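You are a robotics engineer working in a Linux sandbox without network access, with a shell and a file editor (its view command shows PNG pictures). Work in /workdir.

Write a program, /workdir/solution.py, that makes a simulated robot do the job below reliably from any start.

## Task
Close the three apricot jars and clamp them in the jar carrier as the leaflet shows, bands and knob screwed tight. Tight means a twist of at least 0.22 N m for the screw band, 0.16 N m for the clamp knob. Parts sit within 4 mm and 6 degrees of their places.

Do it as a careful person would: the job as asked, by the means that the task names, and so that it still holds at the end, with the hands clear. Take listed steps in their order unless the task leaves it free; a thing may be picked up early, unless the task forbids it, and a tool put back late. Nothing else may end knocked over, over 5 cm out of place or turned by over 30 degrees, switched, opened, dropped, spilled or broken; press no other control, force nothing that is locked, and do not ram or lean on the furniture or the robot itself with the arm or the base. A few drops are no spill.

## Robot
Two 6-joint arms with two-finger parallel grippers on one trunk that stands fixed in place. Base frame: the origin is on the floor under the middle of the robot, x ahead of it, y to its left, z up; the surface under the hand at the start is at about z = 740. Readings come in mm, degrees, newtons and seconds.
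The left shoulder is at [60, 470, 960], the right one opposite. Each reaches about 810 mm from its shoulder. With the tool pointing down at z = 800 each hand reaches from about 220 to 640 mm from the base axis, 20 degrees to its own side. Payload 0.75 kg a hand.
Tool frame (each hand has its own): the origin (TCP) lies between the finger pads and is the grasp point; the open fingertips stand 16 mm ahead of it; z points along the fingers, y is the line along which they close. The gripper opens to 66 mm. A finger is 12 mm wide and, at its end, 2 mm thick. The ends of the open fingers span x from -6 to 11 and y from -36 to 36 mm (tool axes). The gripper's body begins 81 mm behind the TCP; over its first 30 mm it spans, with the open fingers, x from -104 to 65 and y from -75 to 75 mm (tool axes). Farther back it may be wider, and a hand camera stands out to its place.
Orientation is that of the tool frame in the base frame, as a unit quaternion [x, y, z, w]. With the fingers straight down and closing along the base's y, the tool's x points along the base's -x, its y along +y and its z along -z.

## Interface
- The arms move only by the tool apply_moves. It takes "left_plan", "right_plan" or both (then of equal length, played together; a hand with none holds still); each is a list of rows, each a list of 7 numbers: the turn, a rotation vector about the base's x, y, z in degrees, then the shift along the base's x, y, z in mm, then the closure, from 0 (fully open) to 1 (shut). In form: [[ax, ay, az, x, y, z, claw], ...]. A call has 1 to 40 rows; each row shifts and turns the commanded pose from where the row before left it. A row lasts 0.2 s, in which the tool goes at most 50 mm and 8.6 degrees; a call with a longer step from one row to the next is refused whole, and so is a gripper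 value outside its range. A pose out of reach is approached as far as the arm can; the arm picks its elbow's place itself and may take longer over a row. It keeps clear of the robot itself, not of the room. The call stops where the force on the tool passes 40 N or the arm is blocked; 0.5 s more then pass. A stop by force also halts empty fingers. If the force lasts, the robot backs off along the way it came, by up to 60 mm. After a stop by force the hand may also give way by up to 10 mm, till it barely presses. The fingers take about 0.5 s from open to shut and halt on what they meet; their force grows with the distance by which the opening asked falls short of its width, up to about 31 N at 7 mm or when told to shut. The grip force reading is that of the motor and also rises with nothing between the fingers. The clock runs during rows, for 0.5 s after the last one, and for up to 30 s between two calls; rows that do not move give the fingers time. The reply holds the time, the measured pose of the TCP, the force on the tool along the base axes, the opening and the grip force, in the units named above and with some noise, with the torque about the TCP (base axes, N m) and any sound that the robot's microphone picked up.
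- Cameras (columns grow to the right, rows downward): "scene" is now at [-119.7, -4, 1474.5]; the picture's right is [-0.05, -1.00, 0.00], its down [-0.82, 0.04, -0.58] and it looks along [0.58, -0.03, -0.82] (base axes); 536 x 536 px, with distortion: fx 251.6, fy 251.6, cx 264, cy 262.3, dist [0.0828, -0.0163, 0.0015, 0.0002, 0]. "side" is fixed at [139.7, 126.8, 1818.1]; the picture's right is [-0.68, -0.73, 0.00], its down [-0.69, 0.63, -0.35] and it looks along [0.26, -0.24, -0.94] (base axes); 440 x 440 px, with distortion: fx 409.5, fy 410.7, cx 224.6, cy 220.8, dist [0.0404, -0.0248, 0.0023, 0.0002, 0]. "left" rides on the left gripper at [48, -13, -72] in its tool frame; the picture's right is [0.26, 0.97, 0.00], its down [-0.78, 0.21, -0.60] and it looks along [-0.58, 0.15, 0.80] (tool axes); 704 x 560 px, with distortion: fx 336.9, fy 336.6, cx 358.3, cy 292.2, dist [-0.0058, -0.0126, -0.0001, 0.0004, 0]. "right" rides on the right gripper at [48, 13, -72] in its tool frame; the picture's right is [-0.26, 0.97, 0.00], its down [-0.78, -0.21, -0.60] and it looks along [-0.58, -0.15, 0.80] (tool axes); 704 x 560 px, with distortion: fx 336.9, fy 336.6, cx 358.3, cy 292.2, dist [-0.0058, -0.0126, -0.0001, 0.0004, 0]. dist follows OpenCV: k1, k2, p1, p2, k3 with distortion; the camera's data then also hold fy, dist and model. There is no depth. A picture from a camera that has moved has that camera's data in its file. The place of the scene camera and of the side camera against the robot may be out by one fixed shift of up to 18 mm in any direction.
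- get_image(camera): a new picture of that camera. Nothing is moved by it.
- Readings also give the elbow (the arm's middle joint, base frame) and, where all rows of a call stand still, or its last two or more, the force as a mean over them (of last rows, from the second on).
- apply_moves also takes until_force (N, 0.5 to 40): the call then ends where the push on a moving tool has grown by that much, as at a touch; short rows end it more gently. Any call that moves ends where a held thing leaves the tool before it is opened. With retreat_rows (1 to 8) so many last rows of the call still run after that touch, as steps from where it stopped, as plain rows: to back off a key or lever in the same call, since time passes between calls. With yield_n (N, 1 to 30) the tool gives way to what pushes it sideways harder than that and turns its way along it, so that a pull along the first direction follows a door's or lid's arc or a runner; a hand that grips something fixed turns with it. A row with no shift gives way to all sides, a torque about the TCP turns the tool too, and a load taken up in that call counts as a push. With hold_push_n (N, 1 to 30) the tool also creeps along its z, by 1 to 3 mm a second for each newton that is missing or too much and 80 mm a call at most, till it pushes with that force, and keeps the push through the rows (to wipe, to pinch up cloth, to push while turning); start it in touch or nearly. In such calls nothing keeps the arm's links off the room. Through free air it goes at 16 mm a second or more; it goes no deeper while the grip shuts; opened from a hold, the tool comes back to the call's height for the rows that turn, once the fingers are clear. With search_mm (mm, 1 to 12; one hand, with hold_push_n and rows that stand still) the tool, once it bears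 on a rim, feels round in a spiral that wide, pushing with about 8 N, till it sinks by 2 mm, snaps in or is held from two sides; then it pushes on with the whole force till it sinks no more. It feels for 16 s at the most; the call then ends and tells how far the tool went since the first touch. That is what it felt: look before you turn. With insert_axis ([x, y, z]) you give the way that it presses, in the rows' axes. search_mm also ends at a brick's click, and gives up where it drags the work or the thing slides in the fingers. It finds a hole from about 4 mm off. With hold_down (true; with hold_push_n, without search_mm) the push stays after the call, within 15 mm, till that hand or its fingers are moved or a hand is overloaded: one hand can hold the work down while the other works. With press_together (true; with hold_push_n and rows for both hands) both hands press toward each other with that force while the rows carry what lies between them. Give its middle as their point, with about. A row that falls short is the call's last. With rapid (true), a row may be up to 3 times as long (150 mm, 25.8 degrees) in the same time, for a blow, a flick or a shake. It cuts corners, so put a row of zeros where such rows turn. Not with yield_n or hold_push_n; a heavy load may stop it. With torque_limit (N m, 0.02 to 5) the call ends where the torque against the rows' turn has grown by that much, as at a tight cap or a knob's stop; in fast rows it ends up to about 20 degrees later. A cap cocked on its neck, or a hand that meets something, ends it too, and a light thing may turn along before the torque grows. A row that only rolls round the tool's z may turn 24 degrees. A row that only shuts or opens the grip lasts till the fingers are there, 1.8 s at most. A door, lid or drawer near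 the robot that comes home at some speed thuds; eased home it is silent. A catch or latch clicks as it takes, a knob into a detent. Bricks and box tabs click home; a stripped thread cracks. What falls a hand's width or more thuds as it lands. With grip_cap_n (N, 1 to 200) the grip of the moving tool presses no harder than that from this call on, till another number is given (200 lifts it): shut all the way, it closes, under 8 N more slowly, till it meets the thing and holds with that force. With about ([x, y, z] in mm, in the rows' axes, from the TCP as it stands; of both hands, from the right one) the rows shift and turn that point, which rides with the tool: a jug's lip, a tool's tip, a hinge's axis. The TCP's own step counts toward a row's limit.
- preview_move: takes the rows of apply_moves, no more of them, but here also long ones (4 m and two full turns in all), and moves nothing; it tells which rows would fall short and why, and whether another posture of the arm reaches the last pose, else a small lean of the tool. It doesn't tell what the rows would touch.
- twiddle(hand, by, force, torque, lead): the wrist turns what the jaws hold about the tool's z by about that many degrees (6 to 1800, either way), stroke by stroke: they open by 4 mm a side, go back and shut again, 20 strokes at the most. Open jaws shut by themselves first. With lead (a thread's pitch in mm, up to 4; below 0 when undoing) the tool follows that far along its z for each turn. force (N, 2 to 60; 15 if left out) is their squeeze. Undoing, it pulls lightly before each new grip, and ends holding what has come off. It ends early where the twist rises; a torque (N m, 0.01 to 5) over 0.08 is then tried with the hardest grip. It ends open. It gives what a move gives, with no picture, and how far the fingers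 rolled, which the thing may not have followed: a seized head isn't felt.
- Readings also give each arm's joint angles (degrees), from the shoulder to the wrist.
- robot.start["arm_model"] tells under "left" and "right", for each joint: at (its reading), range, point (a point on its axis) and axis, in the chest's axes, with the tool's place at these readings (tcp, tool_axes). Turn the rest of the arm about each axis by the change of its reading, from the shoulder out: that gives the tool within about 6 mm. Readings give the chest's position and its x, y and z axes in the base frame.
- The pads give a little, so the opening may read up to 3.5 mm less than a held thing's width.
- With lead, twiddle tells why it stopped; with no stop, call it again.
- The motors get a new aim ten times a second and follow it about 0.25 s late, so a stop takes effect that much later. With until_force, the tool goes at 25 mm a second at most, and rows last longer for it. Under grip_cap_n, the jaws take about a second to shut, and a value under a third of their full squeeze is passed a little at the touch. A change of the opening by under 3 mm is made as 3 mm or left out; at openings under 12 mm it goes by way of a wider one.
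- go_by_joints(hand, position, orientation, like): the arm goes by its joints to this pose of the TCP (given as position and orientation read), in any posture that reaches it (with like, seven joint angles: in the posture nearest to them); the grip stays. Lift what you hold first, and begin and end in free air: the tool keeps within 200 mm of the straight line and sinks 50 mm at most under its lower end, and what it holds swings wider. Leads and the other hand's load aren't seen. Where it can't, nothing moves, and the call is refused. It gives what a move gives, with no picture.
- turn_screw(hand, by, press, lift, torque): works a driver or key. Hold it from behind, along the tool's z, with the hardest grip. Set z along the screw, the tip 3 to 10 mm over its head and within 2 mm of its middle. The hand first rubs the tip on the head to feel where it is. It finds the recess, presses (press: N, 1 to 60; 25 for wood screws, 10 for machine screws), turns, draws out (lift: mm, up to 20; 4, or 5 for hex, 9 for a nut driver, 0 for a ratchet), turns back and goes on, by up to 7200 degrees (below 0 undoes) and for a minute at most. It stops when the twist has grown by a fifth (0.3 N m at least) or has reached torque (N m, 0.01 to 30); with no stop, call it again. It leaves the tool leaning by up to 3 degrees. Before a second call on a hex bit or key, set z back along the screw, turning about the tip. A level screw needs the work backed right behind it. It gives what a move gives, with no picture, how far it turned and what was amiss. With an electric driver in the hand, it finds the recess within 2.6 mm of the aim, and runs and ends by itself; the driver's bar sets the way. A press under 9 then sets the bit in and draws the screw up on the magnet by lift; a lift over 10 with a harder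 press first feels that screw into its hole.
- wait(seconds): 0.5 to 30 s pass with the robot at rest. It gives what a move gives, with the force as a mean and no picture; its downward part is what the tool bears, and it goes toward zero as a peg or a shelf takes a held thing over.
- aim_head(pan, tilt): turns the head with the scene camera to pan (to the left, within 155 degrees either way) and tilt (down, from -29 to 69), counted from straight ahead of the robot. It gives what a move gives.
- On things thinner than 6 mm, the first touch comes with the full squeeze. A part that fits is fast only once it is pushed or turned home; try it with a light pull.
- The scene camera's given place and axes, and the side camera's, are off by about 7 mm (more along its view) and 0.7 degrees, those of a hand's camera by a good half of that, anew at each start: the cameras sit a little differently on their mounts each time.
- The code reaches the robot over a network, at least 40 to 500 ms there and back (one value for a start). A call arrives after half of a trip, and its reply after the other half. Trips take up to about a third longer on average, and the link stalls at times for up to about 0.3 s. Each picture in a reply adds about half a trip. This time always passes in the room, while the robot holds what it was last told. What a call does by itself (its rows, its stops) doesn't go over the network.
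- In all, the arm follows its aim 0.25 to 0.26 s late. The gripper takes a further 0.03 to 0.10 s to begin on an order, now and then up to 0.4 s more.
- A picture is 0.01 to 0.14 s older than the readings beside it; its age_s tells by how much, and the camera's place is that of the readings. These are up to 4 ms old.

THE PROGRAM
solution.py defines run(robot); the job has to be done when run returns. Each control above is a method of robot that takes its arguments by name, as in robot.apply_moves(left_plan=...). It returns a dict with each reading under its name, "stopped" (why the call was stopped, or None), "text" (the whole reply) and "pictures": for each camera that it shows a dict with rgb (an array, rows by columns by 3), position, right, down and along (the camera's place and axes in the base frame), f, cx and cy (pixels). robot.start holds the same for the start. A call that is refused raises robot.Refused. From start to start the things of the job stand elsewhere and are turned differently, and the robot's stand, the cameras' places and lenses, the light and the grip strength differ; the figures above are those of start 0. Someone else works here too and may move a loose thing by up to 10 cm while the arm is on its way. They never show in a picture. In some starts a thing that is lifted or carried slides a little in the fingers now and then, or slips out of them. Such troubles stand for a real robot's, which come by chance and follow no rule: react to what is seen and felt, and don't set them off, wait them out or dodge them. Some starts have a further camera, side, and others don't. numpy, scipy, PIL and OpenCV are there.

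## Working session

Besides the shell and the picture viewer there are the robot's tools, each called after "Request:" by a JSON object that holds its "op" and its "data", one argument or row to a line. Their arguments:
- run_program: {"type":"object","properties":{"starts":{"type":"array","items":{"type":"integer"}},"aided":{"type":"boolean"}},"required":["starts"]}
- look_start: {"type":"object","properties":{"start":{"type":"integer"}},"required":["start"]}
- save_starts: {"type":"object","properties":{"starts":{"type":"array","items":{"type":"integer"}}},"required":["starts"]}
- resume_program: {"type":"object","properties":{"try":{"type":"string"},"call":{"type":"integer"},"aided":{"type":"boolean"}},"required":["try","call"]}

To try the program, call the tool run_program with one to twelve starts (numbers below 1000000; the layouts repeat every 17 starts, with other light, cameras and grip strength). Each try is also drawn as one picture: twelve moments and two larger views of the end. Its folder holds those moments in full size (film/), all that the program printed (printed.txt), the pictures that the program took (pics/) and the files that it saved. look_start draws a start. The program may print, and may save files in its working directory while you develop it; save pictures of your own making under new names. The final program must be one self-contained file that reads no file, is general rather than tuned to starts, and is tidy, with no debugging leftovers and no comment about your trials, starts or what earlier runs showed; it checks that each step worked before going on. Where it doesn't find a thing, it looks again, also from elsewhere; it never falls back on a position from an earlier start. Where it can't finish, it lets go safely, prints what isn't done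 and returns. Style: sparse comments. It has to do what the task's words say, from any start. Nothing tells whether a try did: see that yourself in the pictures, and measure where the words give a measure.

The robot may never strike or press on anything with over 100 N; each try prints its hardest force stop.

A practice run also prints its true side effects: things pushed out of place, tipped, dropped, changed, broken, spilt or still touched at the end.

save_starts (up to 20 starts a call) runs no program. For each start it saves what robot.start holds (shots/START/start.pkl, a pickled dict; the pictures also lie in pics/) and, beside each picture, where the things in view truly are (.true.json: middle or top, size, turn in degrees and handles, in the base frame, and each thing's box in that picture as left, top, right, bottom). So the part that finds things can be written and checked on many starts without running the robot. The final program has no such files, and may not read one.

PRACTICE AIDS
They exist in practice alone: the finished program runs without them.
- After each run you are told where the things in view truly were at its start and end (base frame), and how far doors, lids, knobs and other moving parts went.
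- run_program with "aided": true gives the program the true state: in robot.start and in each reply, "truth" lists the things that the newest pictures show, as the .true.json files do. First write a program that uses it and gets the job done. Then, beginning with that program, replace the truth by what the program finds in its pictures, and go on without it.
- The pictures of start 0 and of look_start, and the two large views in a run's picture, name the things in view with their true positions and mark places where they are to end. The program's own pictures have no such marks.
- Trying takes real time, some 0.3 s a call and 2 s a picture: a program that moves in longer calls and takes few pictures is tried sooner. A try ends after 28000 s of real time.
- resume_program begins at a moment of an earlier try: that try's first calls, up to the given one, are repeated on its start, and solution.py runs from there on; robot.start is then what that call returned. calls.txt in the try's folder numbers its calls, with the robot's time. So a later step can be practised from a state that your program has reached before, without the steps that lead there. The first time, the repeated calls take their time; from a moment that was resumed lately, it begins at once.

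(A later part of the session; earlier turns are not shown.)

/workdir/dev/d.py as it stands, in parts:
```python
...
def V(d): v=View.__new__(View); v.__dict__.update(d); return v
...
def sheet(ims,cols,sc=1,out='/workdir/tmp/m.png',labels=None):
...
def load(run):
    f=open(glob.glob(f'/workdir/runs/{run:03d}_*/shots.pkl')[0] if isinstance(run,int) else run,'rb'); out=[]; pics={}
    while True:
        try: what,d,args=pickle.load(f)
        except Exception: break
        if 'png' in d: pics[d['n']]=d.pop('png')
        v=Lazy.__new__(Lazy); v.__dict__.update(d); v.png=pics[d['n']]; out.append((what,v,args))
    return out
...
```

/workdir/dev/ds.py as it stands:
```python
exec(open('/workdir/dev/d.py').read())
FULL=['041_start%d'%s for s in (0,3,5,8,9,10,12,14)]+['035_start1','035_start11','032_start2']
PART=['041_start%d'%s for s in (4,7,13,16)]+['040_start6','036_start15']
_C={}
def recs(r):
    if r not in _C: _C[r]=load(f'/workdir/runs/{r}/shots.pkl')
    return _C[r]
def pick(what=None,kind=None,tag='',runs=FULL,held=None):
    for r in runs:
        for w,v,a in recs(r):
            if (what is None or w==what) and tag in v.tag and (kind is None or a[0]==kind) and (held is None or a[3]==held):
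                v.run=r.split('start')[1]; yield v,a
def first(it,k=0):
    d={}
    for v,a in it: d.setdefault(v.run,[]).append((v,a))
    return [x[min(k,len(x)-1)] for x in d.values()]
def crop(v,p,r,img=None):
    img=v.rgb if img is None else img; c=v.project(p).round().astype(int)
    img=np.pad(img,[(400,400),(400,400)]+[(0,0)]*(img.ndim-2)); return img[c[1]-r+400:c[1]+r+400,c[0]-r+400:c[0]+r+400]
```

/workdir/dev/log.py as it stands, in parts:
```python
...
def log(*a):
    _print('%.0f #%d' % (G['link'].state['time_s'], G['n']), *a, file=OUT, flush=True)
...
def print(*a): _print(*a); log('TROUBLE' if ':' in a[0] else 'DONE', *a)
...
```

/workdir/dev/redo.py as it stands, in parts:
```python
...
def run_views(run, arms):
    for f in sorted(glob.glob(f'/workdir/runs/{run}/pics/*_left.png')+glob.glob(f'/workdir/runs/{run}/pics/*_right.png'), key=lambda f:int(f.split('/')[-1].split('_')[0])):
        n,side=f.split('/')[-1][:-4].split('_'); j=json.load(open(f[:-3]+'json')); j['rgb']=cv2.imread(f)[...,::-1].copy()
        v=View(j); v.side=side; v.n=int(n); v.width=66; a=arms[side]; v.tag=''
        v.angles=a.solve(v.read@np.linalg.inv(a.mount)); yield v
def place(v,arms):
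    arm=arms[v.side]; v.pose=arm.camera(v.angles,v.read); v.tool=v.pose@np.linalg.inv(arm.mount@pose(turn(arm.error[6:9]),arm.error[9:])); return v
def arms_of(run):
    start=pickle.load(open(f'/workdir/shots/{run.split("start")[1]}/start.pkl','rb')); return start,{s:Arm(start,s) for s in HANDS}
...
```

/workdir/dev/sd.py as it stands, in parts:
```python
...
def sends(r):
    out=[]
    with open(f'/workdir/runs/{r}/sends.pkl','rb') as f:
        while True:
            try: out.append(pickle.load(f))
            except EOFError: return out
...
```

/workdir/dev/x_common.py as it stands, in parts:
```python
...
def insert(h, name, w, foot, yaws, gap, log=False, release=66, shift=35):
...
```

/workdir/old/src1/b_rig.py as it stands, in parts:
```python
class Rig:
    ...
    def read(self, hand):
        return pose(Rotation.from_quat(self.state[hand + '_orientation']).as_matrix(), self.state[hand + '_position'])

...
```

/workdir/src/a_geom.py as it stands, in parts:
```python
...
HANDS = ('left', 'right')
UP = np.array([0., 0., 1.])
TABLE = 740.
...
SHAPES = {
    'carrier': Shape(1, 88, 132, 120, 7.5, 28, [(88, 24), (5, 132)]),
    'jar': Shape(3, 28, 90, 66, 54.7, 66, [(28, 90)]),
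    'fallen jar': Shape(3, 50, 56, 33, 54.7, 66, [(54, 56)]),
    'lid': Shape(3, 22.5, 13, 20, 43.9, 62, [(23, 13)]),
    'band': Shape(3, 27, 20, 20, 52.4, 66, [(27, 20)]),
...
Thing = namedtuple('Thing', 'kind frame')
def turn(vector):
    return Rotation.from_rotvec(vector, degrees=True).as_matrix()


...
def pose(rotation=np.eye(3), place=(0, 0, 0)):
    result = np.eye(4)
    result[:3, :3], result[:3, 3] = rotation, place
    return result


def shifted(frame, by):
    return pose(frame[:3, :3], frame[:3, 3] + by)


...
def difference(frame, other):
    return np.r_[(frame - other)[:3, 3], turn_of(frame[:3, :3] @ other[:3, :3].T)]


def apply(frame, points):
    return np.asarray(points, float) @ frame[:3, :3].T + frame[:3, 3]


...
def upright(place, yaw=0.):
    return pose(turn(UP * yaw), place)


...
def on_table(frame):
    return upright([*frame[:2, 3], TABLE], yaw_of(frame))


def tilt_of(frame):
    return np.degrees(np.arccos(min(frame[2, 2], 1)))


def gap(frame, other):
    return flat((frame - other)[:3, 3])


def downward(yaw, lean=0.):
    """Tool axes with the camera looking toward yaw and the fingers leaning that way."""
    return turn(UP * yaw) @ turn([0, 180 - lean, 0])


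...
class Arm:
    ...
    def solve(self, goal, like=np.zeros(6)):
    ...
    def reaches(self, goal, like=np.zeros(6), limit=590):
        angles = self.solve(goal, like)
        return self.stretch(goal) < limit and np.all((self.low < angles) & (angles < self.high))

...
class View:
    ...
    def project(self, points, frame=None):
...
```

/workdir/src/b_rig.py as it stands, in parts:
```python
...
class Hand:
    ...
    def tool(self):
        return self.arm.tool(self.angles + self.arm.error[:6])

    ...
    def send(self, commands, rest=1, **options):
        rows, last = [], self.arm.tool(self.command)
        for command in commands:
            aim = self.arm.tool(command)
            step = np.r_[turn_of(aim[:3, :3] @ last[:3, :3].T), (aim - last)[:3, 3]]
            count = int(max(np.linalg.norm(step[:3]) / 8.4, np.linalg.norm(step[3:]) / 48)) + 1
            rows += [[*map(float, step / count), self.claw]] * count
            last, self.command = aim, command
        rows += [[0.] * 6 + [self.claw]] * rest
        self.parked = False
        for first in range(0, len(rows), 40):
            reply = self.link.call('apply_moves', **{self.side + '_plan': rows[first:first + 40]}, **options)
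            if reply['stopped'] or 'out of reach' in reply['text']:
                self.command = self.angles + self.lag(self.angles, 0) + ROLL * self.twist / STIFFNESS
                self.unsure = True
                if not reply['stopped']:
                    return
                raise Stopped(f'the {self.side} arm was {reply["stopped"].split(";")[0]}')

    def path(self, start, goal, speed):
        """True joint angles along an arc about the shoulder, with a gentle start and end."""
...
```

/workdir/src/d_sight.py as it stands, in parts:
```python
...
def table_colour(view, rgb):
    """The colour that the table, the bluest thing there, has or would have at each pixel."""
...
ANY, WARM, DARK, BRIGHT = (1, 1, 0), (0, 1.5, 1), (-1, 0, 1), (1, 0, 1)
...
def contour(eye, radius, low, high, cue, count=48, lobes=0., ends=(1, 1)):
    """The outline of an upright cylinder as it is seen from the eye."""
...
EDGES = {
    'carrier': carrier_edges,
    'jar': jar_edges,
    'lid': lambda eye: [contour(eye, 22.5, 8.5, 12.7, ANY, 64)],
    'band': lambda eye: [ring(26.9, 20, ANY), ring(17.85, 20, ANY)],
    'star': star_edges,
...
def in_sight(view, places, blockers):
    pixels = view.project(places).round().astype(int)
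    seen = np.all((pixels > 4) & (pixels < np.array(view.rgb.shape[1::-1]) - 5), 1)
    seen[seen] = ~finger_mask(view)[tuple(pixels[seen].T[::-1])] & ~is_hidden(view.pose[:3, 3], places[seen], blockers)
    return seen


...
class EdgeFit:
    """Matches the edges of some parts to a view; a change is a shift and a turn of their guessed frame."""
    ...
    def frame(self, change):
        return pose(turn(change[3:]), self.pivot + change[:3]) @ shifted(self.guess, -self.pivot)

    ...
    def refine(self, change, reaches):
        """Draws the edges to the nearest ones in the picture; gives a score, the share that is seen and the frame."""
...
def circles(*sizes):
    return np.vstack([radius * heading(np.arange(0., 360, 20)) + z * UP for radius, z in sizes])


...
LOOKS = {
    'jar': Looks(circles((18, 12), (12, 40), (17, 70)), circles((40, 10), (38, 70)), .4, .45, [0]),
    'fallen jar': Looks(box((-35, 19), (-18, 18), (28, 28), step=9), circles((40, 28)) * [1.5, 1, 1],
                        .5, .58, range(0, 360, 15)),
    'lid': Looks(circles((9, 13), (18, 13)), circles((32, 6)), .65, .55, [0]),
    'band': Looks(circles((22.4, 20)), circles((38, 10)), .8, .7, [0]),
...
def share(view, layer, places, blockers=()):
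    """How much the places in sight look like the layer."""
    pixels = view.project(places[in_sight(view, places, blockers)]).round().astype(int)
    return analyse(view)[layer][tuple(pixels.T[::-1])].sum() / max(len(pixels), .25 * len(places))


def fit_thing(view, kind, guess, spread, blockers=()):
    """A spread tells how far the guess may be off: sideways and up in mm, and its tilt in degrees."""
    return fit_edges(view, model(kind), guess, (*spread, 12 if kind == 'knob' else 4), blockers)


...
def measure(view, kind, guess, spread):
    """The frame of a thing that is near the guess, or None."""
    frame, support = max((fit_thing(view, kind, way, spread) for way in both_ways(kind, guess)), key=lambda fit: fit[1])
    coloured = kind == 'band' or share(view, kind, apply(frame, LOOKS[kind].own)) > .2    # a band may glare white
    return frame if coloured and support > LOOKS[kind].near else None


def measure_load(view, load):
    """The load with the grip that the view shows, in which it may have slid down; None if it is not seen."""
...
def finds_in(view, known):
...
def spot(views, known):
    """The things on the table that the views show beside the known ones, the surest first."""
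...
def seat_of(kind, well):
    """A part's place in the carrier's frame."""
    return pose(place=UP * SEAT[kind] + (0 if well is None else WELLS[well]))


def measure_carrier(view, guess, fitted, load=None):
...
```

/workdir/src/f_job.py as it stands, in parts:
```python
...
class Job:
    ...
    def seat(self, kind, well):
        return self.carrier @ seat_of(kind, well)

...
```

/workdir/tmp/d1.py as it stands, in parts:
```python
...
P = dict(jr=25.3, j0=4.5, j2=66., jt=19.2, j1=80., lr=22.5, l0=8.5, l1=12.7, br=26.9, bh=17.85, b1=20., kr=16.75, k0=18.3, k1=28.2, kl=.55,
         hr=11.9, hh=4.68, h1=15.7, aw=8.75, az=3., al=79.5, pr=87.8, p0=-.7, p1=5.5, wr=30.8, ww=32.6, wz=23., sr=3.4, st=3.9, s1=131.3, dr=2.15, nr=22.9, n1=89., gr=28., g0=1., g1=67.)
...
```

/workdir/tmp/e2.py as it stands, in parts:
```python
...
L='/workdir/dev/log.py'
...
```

```bash
cd /workdir; cat > dev/x42.py <<'E'
exec(open('/workdir/dev/redo.py').read().split("if __name__")[0])
run='061_start106'; start,arms=arms_of(run); C=pickle.load(open(f'runs/{run}/cal.pkl','rb'))
for s in HANDS: arms[s].error=C['errors'][s]
D={v.n:place(v,arms) for v in run_views(run,arms) if 640<v.n<830}
car=upright([306,1,TABLE]); fitted=[(k,w) for k in('jar','lid') for w in range(3)]
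for n,k,o in ((648,'lid',0),(697,'band',6),(826,'band',6)):
    v=D[n]; c=measure_carrier(v,car,fitted+[('band',0)]); c=on_table(c); seat=c@seat_of(k,1); f=measure(v,k,shifted(seat,UP*o),(2.5,2.5,2)); print(n,k,seat[:3,3],difference(f,seat))
for n in (659,662,664,666,689):
    v=D[n]; v.width=52; l=measure_load(v,Thing('band',pose(turn([0,180,0]),[0,0,20]))); print(n,v.tool[:3,3],l.frame[:3,3],(v.tool@l.frame)[:3,3],tilt_of(v.tool@l.frame))
E
python dev/x42.py; awk '$1>=608 && $1<=652' runs/061_start106/calls.txt | tr '\n' ';' | sed 's/apply_moves/m/g'
```

```text
648 lid [278.1  45.1 832. ] [ 1.1  3.5  1.7  1.2 -0.4  0. ]
697 band [278.1  45.3 828. ] [ 2.7  4.1  8.8 -0.5  0.4  0. ]
826 band [278.1  45.4 828. ] [ 2.7  3.5  9.  -0.5  0.7 -0. ]
659 [ 363.9 -262.5  929.8] [ 0.9  0.  20.3] [ 363.3 -262.6  909.4] 1.0856451504822493
662 [280.1  51.4 929.8] [ 1.   0.1 20.1] [280.3  50.4 909.7] 0.565414385621033
664 [281.2  51.3 913.3] [ 1.1  0.1 20.1] [281.5  50.2 893.3] 0.24889848336626727
666 [279.8  50.2 874.4] [ 1.2  0.1 20. ] [280.3  49.2 854.4] 0.41267647050055867
689 [277.8  51.7 857.2] [ 1.   0.2 19.7] [278.9  51.5 837.5] 0.22845810647168752
608 930.3 s get_image;609 932.0 s m;610 932.0 s get_image;611 935.0 s m;612 936.6 s m;613 938.1 s m;614 939.7 s m;615 941.3 s m;616 942.9 s m;617 944.5 s m;618 946.0 s m;619 947.6 s m;620 949.2 s m;621 950.8 s m;622 952.4 s m;623 953.9 s m;624 955.7 s m;625 957.3 s m;626 958.9 s m;627 960.6 s m;628 962.2 s m;629 963.8 s m;630 965.6 s m;631 967.2 s m;632 968.8 s m;633 968.8 s get_image;634 973.5 s m;635 974.5 s m;636 976.9 s m;637 978.5 s m;638 980.7 s m;639 983.7 s m;640 983.8 s get_image;641 985.4 s m;642 988.4 s m;643 988.5 s get_image;644 990.0 s m;645 992.8 s m;646 992.9 s get_image;647 995.6 s m;648 995.6 s get_image;649 997.2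 s m;650 998.8 s m;651 1000.3 s m;652 1003.3 s m;
```

```bash
cd /workdir; grep -h "left the tool" runs/0[3-6]*/printed.txt | cut -d: -f1 | sed 's/ [0-9]$//' | sort | uniq -c | sort -rn; grep -l "left the tool" runs/0[4-6]*/printed.txt | while read f; do echo "$(echo $f | cut -d/ -f2): $(grep 'left the tool' $f | cut -d: -f1 | sed 's/setting //' | tr '\n' ';') => $(tail -1 $f | cut -c1-30)"; done; ls runs | wc -l
```

```text
     18 setting on jar
     13 setting on the star
     10 setting on lid
      9 setting up the carrier
      2 tightening band
      1 prepare
041_start12: up the carrier;on the star; => The jars are closed and clampe
041_start7: on jar 2;on jar 2; => Not done: setting on jar 2, se
042_start4: on lid 1; => Not done: setting on lid 1, se
042_start7: up the carrier;on jar 3; => Not done: setting on jar 3, se
043_start20: up the carrier;on lid 1;on the star; => The jars are closed and clampe
043_start26: on jar 2; => Not done: setting on the star,
043_start29: on the star; => The jars are closed and clampe
043_start4: on jar 2; => Not done: setting on jar 2, se
043_start7: on the star; => The jars are closed and clampe
046_start19: on jar 1; => The jars are closed and clampe
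046_start25: on jar 2;on lid 2; => The jars are closed and clampe
046_start4: up the carrier;on the star; => The jars are closed and clampe
048_start2: prepare; => The jars are closed and clampe
049_start34: on lid 2; => The jars are closed and clampe
049_start39: up the carrier; => Not done: setting up the carri
050_start45: on the star; => The jars are closed and clampe
050_start49: up the carrier;on lid 3; => The jars are closed and clampe
051_start2201: up the carrier; => The jars are closed and clampe
053_start64: on the star;on the star; => The jars are closed and clampe
053_start65: on jar 1;on jar 1;on jar 1;on jar 1;on jar 1; => Not done: setting on jar 1, se
053_start67: on the star; => The jars are closed and clampe
055_start78: on jar 3; => The jars are closed and clampe
056_start81: on the star;on the star; => The jars are closed and clampe
056_start83: on jar 2; => The jars are closed and clampe
056_start87: on jar 3; => The jars are closed and clampe
056_start90: on jar 3; => The jars are closed and clampe
060_start100: on the star; => Not done: setting on the star,
060_start94: up the carrier;on jar 1;on jar 2; => The jars are closed and clampe
060_start99: on the star; => The jars are closed and clampe
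061_start106: up the carrier; => Not done: tightening band 2, t
061_start107: on lid 2; => The jars are closed and clampe
061_start109: on lid 1;on lid 3; => The jars are closed and clampe
222
```

```bash
cd /workdir; cat dev/sd.py; cat > dev/x43.py <<'E'
import sys,glob; sys.path.insert(0,'dev')
from sd import *
H=[]
for f in sorted(glob.glob('runs/060_*/sends.pkl')):
    S=sends(f.split('/')[1])
    for a,b in zip(S,S[1:]):
        if b['load']=='band' and 'start_thread' in b['names'] and 'start_thread' not in a['names']: H.append((a['p'][2]-854,b['p'][2]-854))
H=np.array(H); print(np.sort(H[:,0])); print(np.sort(H[:,1]-H[:,0]))
E
python dev/x43.py
```

```text
import pickle,glob,numpy as np
np.set_printoptions(precision=2, suppress=True, linewidth=220, sign=' ')
def sends(r):
    out=[]
    with open(f'/workdir/runs/{r}/sends.pkl','rb') as f:
        while True:
            try: out.append(pickle.load(f))
            except EOFError: return out
def show(S,t0,t1):
    for d in S:
        if t0<=d['t1']<=t1: print('%.0f %s %-14s'%(d['t1'],d['side'][0],'/'.join(d['names'][-2:])[-14:]),'mv',(d['a1']-d['a0'])[:5],'lead',(d['c1']-d['a1'])[:5],'sag',d['sag'][:5].round(1),'F',d['F'].round())
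def plot(specs):
    import cv2
    H=300; W=1700; im=np.full((H*len(specs),W,3),255,np.uint8)
    for j,(r,side,t0,t1) in enumerate(specs):
        S=[d for d in sends(r) if d['side']==side and t0<d['t1']<t1]
        L=np.array([d['c1']-d['a1'] for d in S]); dx=(W-20)/len(S); y=lambda v:int(H*j+110-v*40)
        for v in (-2,-1,0,1,2): cv2.line(im,(0,y(v)),(W,y(v)),(200,200,200),1)
        p=None; col=0
        for i,d in enumerate(S):
            x=int(10+i*dx); n=d['names'][-2]
            if n!=p:
                t=np.full((12,70,3),255,np.uint8); cv2.putText(t,n[:9],(0,9),0,.35,(0,0,0),1); t=np.rot90(t)
                im[H*j+225:H*j+295,max(x-6,0):max(x-6,0)+12]=np.minimum(im[H*j+225:H*j+295,max(x-6,0):max(x-6,0)+12],t[:,:im[H*j+225:H*j+295,max(x-6,0):max(x-6,0)+12].shape[1]])
            p=n
            if d['stopped']: cv2.line(im,(x,H*j),(x,H*j+220),(0,0,255),1)
            if i and np.abs(S[i-1]['c1']-d['c0']).max()>1e-6: cv2.line(im,(x-2,H*j),(x-2,H*j+220),(0,0,0),1)
        for v,c in ((L[:,4],(255,0,0)),(L[:,2]+.47,(0,140,255)),(L[:,0],(0,160,0))):
            pts=np.array([(int(10+i*dx),y(a)) for i,a in enumerate(v)]); cv2.polylines(im,[pts],False,c,1,cv2.LINE_AA)
            for q in pts: cv2.circle(im,tuple(map(int,q)),2,c,-1)
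    cv2.imwrite('/workdir/tmp/m.png',im)
[-2.27 -2.22 -1.84 -1.78 -1.77 -1.55 -1.14 -1.11 -0.98 -0.95 -0.88 -0.85 -0.79 -0.68 -0.67 -0.64 -0.63 -0.6  -0.48 -0.43 -0.41 -0.29 -0.21 -0.12 -0.12 -0.11 -0.05  0.07  0.11  0.11  0.13  0.19  0.39  0.68  0.82  1.29]
[-3.97 -2.14 -1.91 -1.89 -1.84 -1.79 -1.78 -1.78 -1.71 -1.59 -1.56 -1.52 -1.51 -1.49 -1.42 -1.41 -1.37 -1.31 -1.3  -1.29 -1.28 -1.19 -1.19 -1.19 -1.17 -1.13 -1.12 -1.12 -1.09 -1.08 -1.08 -1.05 -1.01 -1.   -0.99 -0.9 ]
```

```bash
cd /workdir; cat > dev/x44.py <<'E'
exec(open('/workdir/dev/redo.py').read().split("if __name__")[0])
run='061_start109'; start,arms=arms_of(run); C=pickle.load(open(f'runs/{run}/cal.pkl','rb'))
for s in HANDS: arms[s].error=C['errors'][s]
D={v.n:place(v,arms) for v in run_views(run,arms) if 550<v.n<620}
pickle.dump({n:v.__dict__ for n,v in D.items()},open('tmp/flip.pkl','wb'))
v=D[589]; T=[t for t in spot([v],[]) if t.kind=='lid']; p=T[0].frame[:3,3]; print(p)
ims=[];L=[]
for n,v in D.items():
    if n>592 or not in_sight(v,p[None],[])[0]: continue
    f,s=fit_thing(v,'lid',upright(p),(3,1,0)); own=apply(f,LOOKS['lid'].own)
    print(n,round(s,2),round(share(v,'lid',own),2),f[:3,3],[round(m,2) for m,t in finds_in(v,[]) if gap(t.frame,f)<20])
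    c=v.project(p+6*UP).round().astype(int); r=45 if n<590 else 75
    ims.append(cv2.resize(np.pad(v.rgb,[(99,99),(99,99),(0,0)])[c[1]+99-r:c[1]+99+r,c[0]+99-r:c[0]+99+r],(360,360),interpolation=cv2.INTER_CUBIC)); L.append(n)
ims.append(cv2.resize(D[596].rgb[130:370,240:480],(360,360))); L.append(596)
sheet(ims,4,labels=L)
E
python dev/x44.py
```

```text
Traceback (most recent call last):
  File "/workdir/dev/x44.py", line 6, in <module>
    v=D[589]; T=[t for t in spot([v],[]) if t.kind=='lid']; p=T[0].frame[:3,3]; print(p)
                                                              ~^^^
IndexError: list index out of range
```

View /workdir/tmp/m.png

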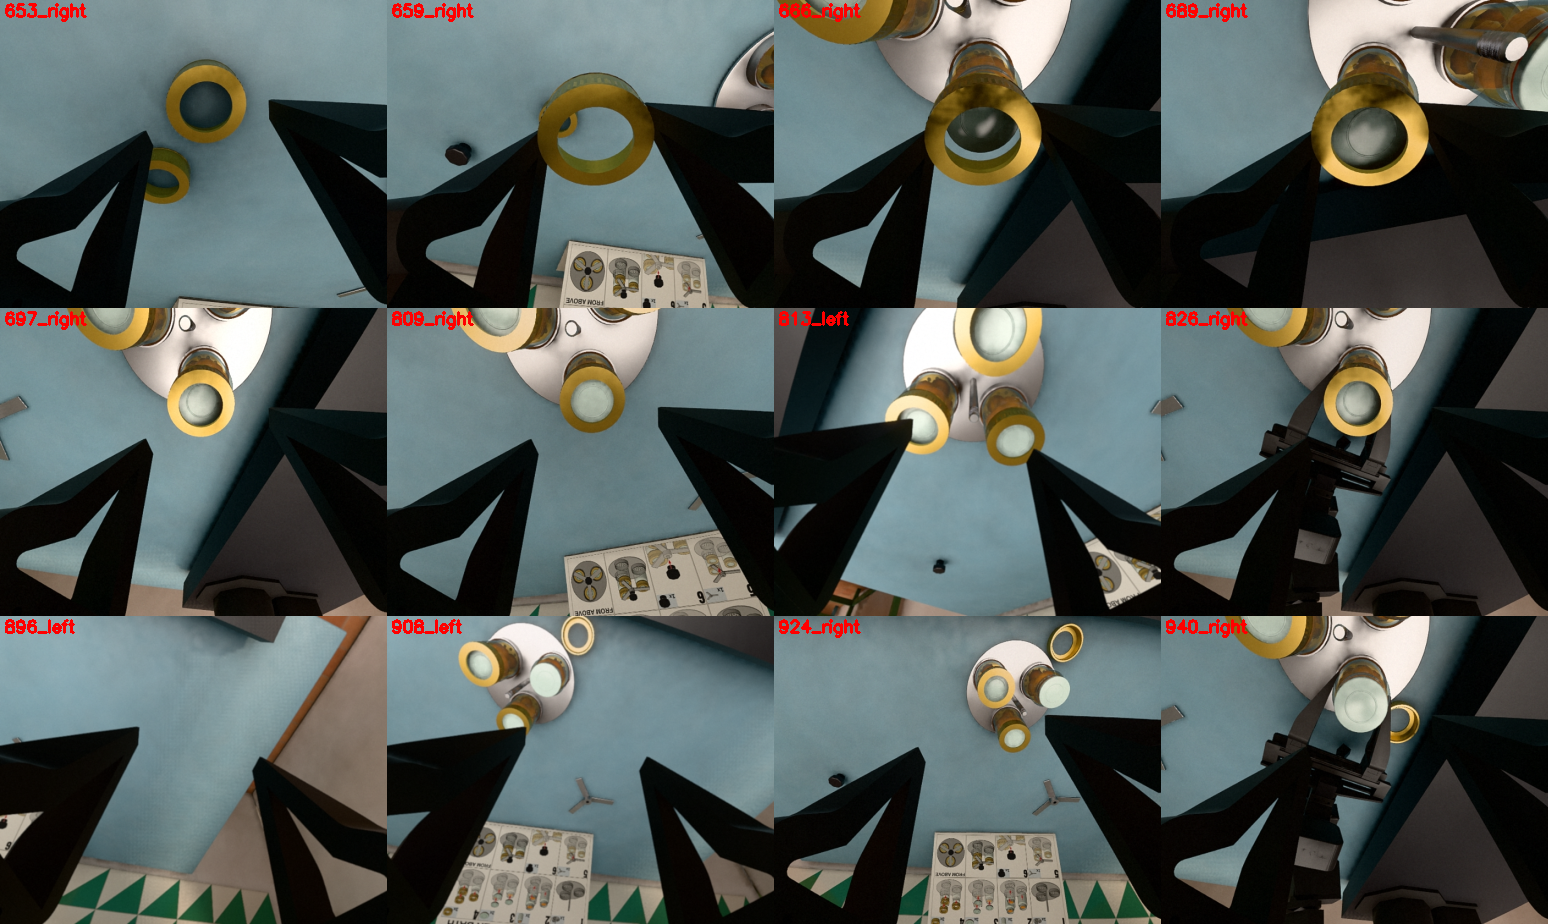

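```bash
cd /workdir; sed -i 's/^v=D\[589\].*/p=D[589].on_plane([[357,130]],TABLE+10)[0]-10*UP; print(p)/' dev/x44.py; python dev/x44.py
```

```text
[ 493.2 -329.5  740. ]
570 0.8 0.73 [ 491.8 -332.3  739.7] []
572 1.0 0.69 [ 492.9 -331.7  739.6] [np.float64(0.67)]
575 1.0 0.64 [ 494.1 -331.9  739.4] []
579 1.0 0.67 [ 492.4 -330.3  739.9] [np.float64(0.67)]
581 1.0 0.68 [ 492.7 -329.6  739.7] [np.float64(0.67)]
583 0.89 0.82 [ 491.8 -328.6  739.7] []
589 0.99 0.55 [ 493.3 -330.2  738.9] []
591 0.51 0.62 [ 493.6 -330.3  739.6] []
```

View /workdir/tmp/m.png

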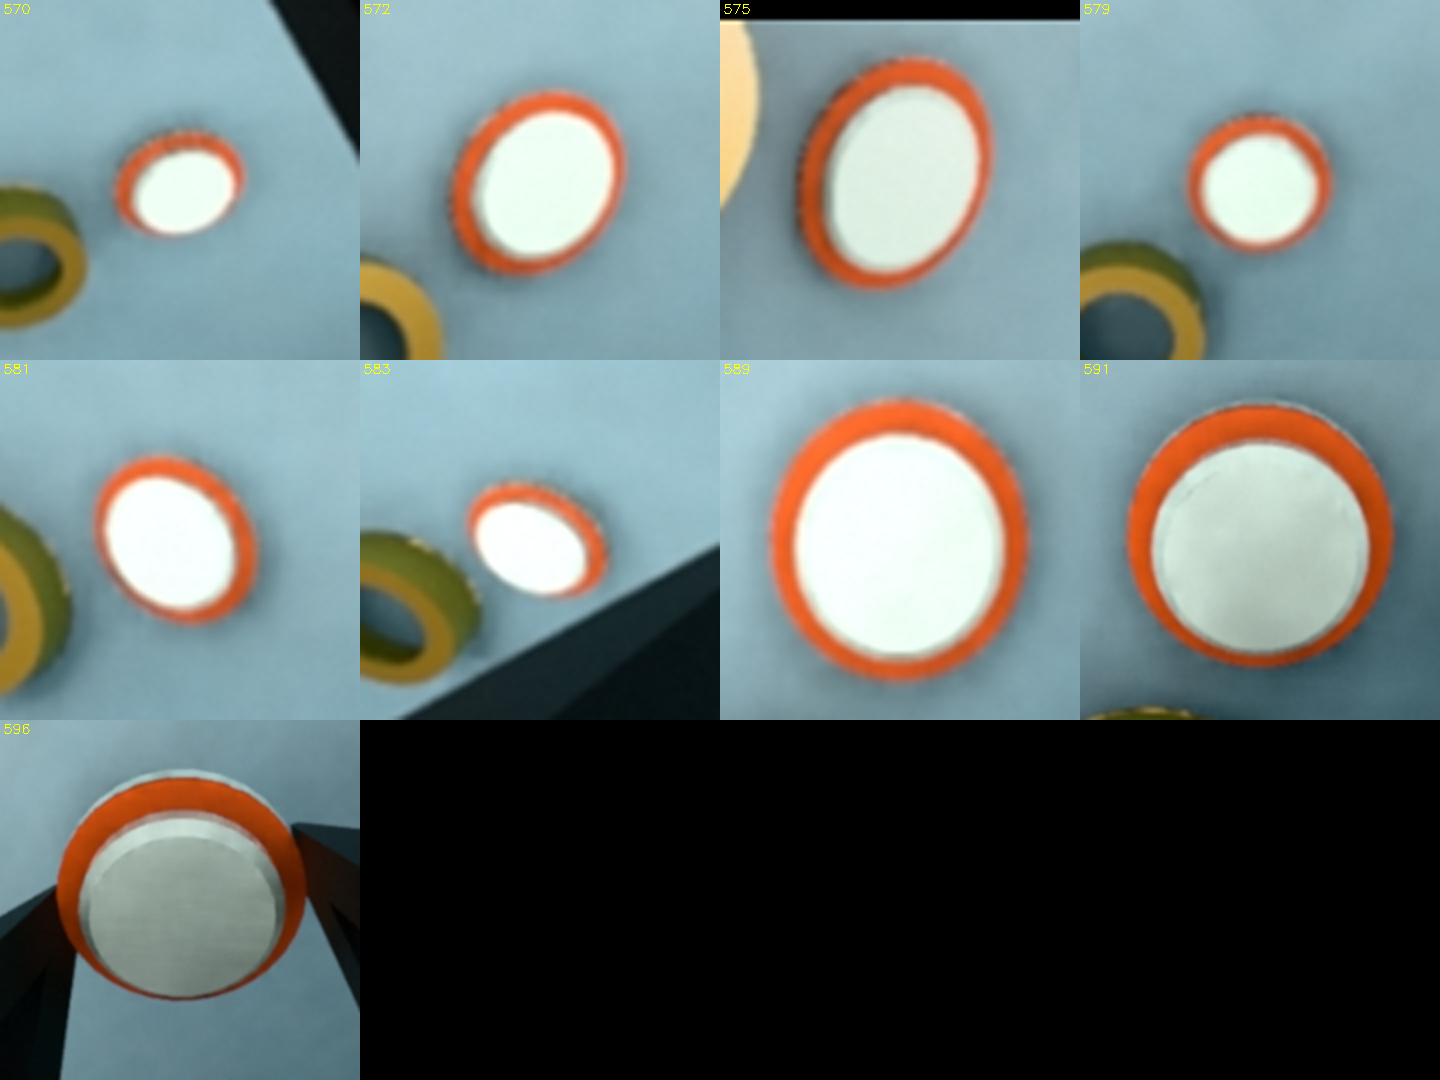

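```bash
cd /workdir; cat > dev/x45.py <<'E'
exec(open('/workdir/dev/ds.py').read())
D={n:V(d) for n,d in pickle.load(open('tmp/flip.pkl','rb')).items()}
p=np.array([493.2,-330,TABLE]); COOL=(0,-1.5,1)
SHAPES['f']=SHAPES['lid']
res=[]
for ro,zo,lo in [(r,z,l) for r in (22.,22.3,22.6) for z in (6.7,) for l in (3,4.2,5.5)]:
  for ri,zi,li in [(r,z,l) for r in (17.7,18.,18.3) for z in (9.5,11,12.5) for l in (6.7,)]:
    EDGES['f']=lambda eye:[contour(eye,ro,lo,zo,WARM,64),contour(eye,ri,li,zi,COOL,64)]
    S=[]
    for n in (575,589,591,596):
        v=D[n]; g=upright(p) if n<596 else upright(v.tool[:3,3]-20*UP)
        if n==596: v.width=44
        fit=EdgeFit(v,[Thing('f',np.eye(4))],g,(3,3,1,1),[]); s=fit.refine(np.zeros(6),(12,8,6,4,3,2,2)); S.append((s[0],s[1],(s[2]-g)[2,3]))
    res.append((np.mean(S,0)[0],ro,lo,ri,zi,np.array(S)[:,1]*100,np.array(S)[:,2]))
for r in sorted(res,key=lambda r:-r[0])[:8]: print(round(r[0],3),*r[1:])
def rel(v,P):
    rgb=cv2.GaussianBlur(v.rgb.astype(np.float32),(0,0),.9)+4; r=np.log(rgb/table_colour(v,rgb)); px=v.project(P[in_sight(v,P,[])]).round().astype(int); return r[tuple(px.T[::-1])]
np.set_printoptions(precision=2)
for n in (570,572,575,579,581,583,589,591):
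    r=rel(D[n],p+circles((20.3,6.7))); print(n,np.quantile(r[:,0]-r[:,1],[.1,.3,.5,.9]))
import glob
for k in ('band','jar'):
  for r in sorted(glob.glob('runs/060_*'))[:12]:
    A=[]
    for w,v,a in recs(r[5:]):
        if w=='measure' and a[0]==k and 'grab' in v.tag: x=rel(v,apply(a[1],LOOKS[k].own)); A+=list(x[:,0]-x[:,1])
    print(k,r[-3:],np.quantile(A,[.1,.5,.9,1]),end=' | ')
  print()
E
python dev/x45.py
```

```text
0.893 22.6 5.5 18.0 11 [100.  100.   99.3  99.2] [-0.3  0.6 -0.2  5.1]
0.882 22.3 5.5 18.0 11 [100.  100.  100.   92.7] [1.4 2.6 1.  5.8]
0.877 22.6 4.2 18.3 11 [ 94.6 100.  100.   91.8] [-1.5 -0.7 -1.   4.4]
0.877 22.3 4.2 18.0 11 [ 99.2 100.  100.   92.6] [1.  2.4 0.8 5.6]
0.875 22.3 5.5 17.7 11 [100.  100.   99.3  98.4] [2.2 3.6 1.6 6.1]
0.875 22.6 5.5 18.3 11 [ 96.2 100.  100.   89.3] [-1.  -0.5 -0.9  4.7]
0.875 22.3 4.2 18.3 9.5 [100. 100. 100.  93.] [0.5 1.8 1.  6.2]
0.874 22.0 5.5 17.7 11 [100.  100.  100.   94.4] [3.6 5.7 2.8 6.9]
570 [0.22 0.41 0.67 0.86]
572 [0.57 0.74 0.9  0.98]
575 [0.67 0.84 1.   1.03]
579 [0.39 0.55 0.77 0.87]
581 [0.39 0.52 0.84 0.96]
583 [0.21 0.58 0.79 0.87]
589 [0.69 0.92 1.   1.06]
591 [0.32 0.92 1.11 1.17]
band 100 [0.39 0.45 0.49 0.5 ] | band 101 [0.43 0.48 0.52 0.53] | band t82 [0.42 0.51 0.56 0.58] | band t88 [0.36 0.42 0.46 0.47] | band t92 [0.4  0.49 0.53 0.56] | band t93 [0.47 0.51 0.54 0.55] | band t94 [0.44 0.51 0.54 0.56] | band t95 [0.38 0.45 0.49 0.51] | band t96 [0.46 0.51 0.54 0.55] | band t97 [0.45 0.49 0.51 0.52] | band t98 [0.41 0.46 0.49 0.5 ] | band t99 [0.43 0.49 0.53 0.54] | 
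jar 100 [0.19 0.53 0.67 0.7 ] | jar 101 [0.3  0.6  0.72 0.75] | jar t82 [0.22 0.56 0.72 0.79] | jar t88 [0.17 0.45 0.63 0.67] | jar t92 [0.22 0.56 0.69 0.74] | jar t93 [0.32 0.58 0.77 0.78] | jar t94 [0.   0.5  0.71 0.79] | jar t95 [0.21 0.47 0.64 0.67] | jar t96 [0.29 0.61 0.73 0.78] | jar t97 [0.27 0.58 0.71 0.73] | jar t98 [0.26 0.53 0.67 0.69] | jar t99 [0.25 0.58 0.72 0.75] | 
```

```bash
cd /workdir; cat > dev/x46.py <<'E'
exec(open('/workdir/dev/redo.py').read().split("if __name__")[0])
start,arms=arms_of('061_start109')
for s,a in arms.items(): print(s,a.low,a.high,a.hand,a.shoulder)
for M in ([330,0,1000],[400,0,1000],[470,0,1000],[400,0,1060],[520,0,1000]):
  for s,a in arms.items():
    side=np.sign(a.shoulder[1])
    for back in (0,120):
      print(M,s,back,*[ (a.solve(g,60*side*np.eye(6)[3]).round().astype(int),bool(a.reaches(g,60*side*np.eye(6)[3]))) for g in [pose(downward(-90*side,90)@turn(UP*r),M+side*back*np.eye(3)[1]) for r in (0,90,-90)]])
E
python dev/x46.py | sed 's/array//g'
```

```text
left [-168. -103.    7. -168. -102. -168.] [168.  69. 173. 168. 123. 168.] 199.72636280671617 [ 60.  469.9 959.9]
right [-168. -103.    7. -168. -102. -168.] [168.  69. 173. 168. 123. 168.] 199.8190431365339 [  60.  -470.1  959.9]
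[330, 0, 1000] left 0 (([-45,  23, 113,  55, -60, -35]), True) (([-45,  23, 113,  55, -60,  55]), True) (([ -45,   23,  113,   55,  -60, -125]), True)
[330, 0, 1000] left 120 (([-29,  13, 129,  66, -73, -34]), True) (([-29,  13, 129,  66, -73,  56]), True) (([ -29,   13,  129,   66,  -73, -124]), True)
[330, 0, 1000] right 0 (([ 45,  23, 113, -55, -60,  35]), True) (([ 45,  23, 113, -55, -60, 125]), True) (([ 45,  23, 113, -55, -60, -55]), True)
[330, 0, 1000] right 120 (([ 29,  13, 129, -66, -73,  34]), True) (([ 29,  13, 129, -66, -73, 124]), True) (([ 29,  13, 129, -66, -73, -56]), True)
[400, 0, 1000] left 0 (([-38,  30,  99,  63, -61, -44]), True) (([-38,  30,  99,  63, -61,  46]), True) (([ -38,   30,   99,   63,  -61, -134]), True)
[400, 0, 1000] left 120 (([-24,  21, 115,  72, -74, -41]), True) (([-24,  21, 115,  72, -74,  49]), True) (([ -24,   21,  115,   72,  -74, -131]), True)
[400, 0, 1000] right 0 (([ 38,  30,  99, -63, -61,  44]), True) (([ 38,  30,  99, -63, -61, 134]), True) (([ 38,  30,  99, -63, -61, -46]), True)
[400, 0, 1000] right 120 (([ 24,  21, 115, -72, -74,  41]), True) (([ 24,  21, 115, -72, -74, 131]), True) (([ 24,  21, 115, -72, -74, -49]), True)
[470, 0, 1000] left 0 (([-33,  39,  82,  71, -62, -54]), True) (([-33,  39,  82,  71, -62,  36]), True) (([ -33,   39,   82,   71,  -62, -144]), True)
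[470, 0, 1000] left 120 (([-20,  30,  99,  77, -74, -49]), True) (([-20,  30,  99,  77, -74,  41]), True) (([ -20,   30,   99,   77,  -74, -139]), True)
[470, 0, 1000] right 0 (([ 33,  39,  82, -71, -62,  54]), True) (([ 33,  39,  82, -71, -62, 144]), True) (([ 33,  39,  82, -71, -62, -36]), True)
[470, 0, 1000] right 120 (([ 20,  30,  99, -77, -74,  49]), True) (([ 20,  30,  99, -77, -74, 139]), True) (([ 20,  30,  99, -77, -74, -41]), True)
[400, 0, 1060] left 0 (([-38,  24,  97,  68, -57, -53]), True) (([-38,  24,  97,  68, -57,  37]), True) (([ -38,   24,   97,   68,  -57, -143]), True)
[400, 0, 1060] left 120 (([-24,  14, 112,  75, -71, -51]), True) (([-24,  14, 112,  75, -71,  39]), True) (([ -24,   14,  112,   75,  -71, -141]), True)
[400, 0, 1060] right 0 (([ 38,  24,  97, -68, -57,  53]), True) (([ 38,  24,  97, -68, -57, 143]), True) (([ 38,  24,  97, -68, -57, -37]), True)
[400, 0, 1060] right 120 (([ 24,  14, 112, -75, -71,  51]), True) (([ 24,  14, 112, -75, -71, 141]), True) (([ 24,  14, 112, -75, -71, -39]), True)
[520, 0, 1000] left 0 (([-30,  47,  67,  77, -62, -63]), True) (([-30,  47,  67,  77, -62,  27]), True) (([ -30,   47,   67,   77,  -62, -153]), True)
[520, 0, 1000] left 120 (([-18,  38,  85,  80, -75, -56]), True) (([-18,  38,  85,  80, -75,  34]), True) (([ -18,   38,   85,   80,  -75, -146]), True)
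[520, 0, 1000] right 0 (([ 30,  47,  67, -77, -62,  63]), True) (([ 30,  47,  67, -77, -62, 153]), True) (([ 30,  47,  67, -77, -62, -27]), True)
[520, 0, 1000] right 120 (([ 18,  38,  85, -80, -75,  56]), True) (([ 18,  38,  85, -80, -75, 146]), True) (([ 18,  38,  85, -80, -75, -34]), True)
```

```bash
cd /workdir; grep -h "force.*left the tool" runs/0[4-6]*/out.txt | awk '{print $5, $9}' | sed 's/ .*//' | sort | uniq -c | sort -rn; grep -h "sits knob" runs/060*/out.txt runs/056*/out.txt | cut -d' ' -f5- | tr '\n' ' '; grep -B6 -A6 "left the tool" runs/060_start100/out.txt | cut -c1-170 | head -30
```

```text
     12 pick/rise/move/_send2
     10 rise/move/_send4/_send2
      4 travel/rise/move/_send2
      3 fit/pick/rise/move
      2 station_carrier/carry_carrier/move/_send2
      2 set_down/travel/rise/move
      1 travel/move/_send4/_send2
      1 shift/pick/rise/move
      1 offer/travel/move/_send2
      1 fit/take_off/rise/move
[-1.6  0.6  5.8 -0.8  0.   6. ]  [-1.8  0.6  4.3  0.5 -0.6  5. ]  [-1.6  0.   5.6  0.5 -0.8  8. ]  [-0.8 -0.7  5.9  0.3 -0.3 14.6]  [-0.5 -1.1  6.2  0.6 -0.4  3.4]  [-0.7 -0.8  5.5  0.7 -0.1 -8.6]  [ -1.7   0.7   4.5  -0.   -0.5 -12.6]  [-1.1  0.2  5.4 -0.1 -0.6 13.2]  [ -1.2  -0.6   5.4   0.2  -0.  -15.2]  [ -0.7  -0.7   5.    0.2  -0.3 -17.6]  [-2.3  1.   4.8  0.4 -0.8  6.1]  [ -1.2  -1.8   5.4  -0.   -0.4 -21.1]  [-3.  -1.2  4.2 -0.6 -0.1 -8. ]  [ -1.3   0.    4.8   0.3  -0.1 -11.8]  [-0.7 -2.6  6.2 -0.2 -0.5 19.5]  [ -1.7   1.6   5.6  -0.6   0.  -17.8]  [-1.1 -0.1  5.4  0.3 -0.  -5.9]  [-0.8 -0.3  5.4  0.  -0.7 14.2]  [-1.6 -1.4  5.5 -0.1 -0.7  5.7]  [-3.  -0.8  5.   0.4 -0.3 -7.6]  1587 #187 sits2 band [ 1.   0.5  0.6 -0.2  0.3 -0. ] 
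1587 #187 setting on the star call 926
1592 #188 c <lambda>/fit/inspect [ 0.2 -0.4 -0.1 -0.  -0.1  0. ] 88
1600 #190 m star fit/pick/grab [ 0.4  0.1 -3.7 -0.   0.  -0. ] [ 92.4 100. ]
1626 #190 unsettled l seize [-2.7  1.5 -1.9 -0.1 -0.1  0.1] sag [ 0.1  0.4  0.3  0.1 -0.3  0.1]
1630 #191 m star pick [ 0.4 -0.9 -2.6 -0.1 -0.5 -3.6] [ 98. 100.]
1635 #191 force 12 travel/move/_send4/_send2 stopped in row 14 (left hand): the held thing left the tool; the commanded pose is now the
1635 #191 TROUBLE setting on the star: the left arm was stopped in row 14 (left hand): the held thing left the tool
1684 #205 found [303.9  -1. ] -1 [[85.8 59.5 44.9]]
1684 #205 stock k(677,-98)
1684 #205 setting on the star call 989
1684 #205 TROUBLE setting on the star: no star was found
1742 #219 found [304.8  -2.2] -1 [[78.1 77.5 77.4]]
1742 #219 stock k(673,-94)
```

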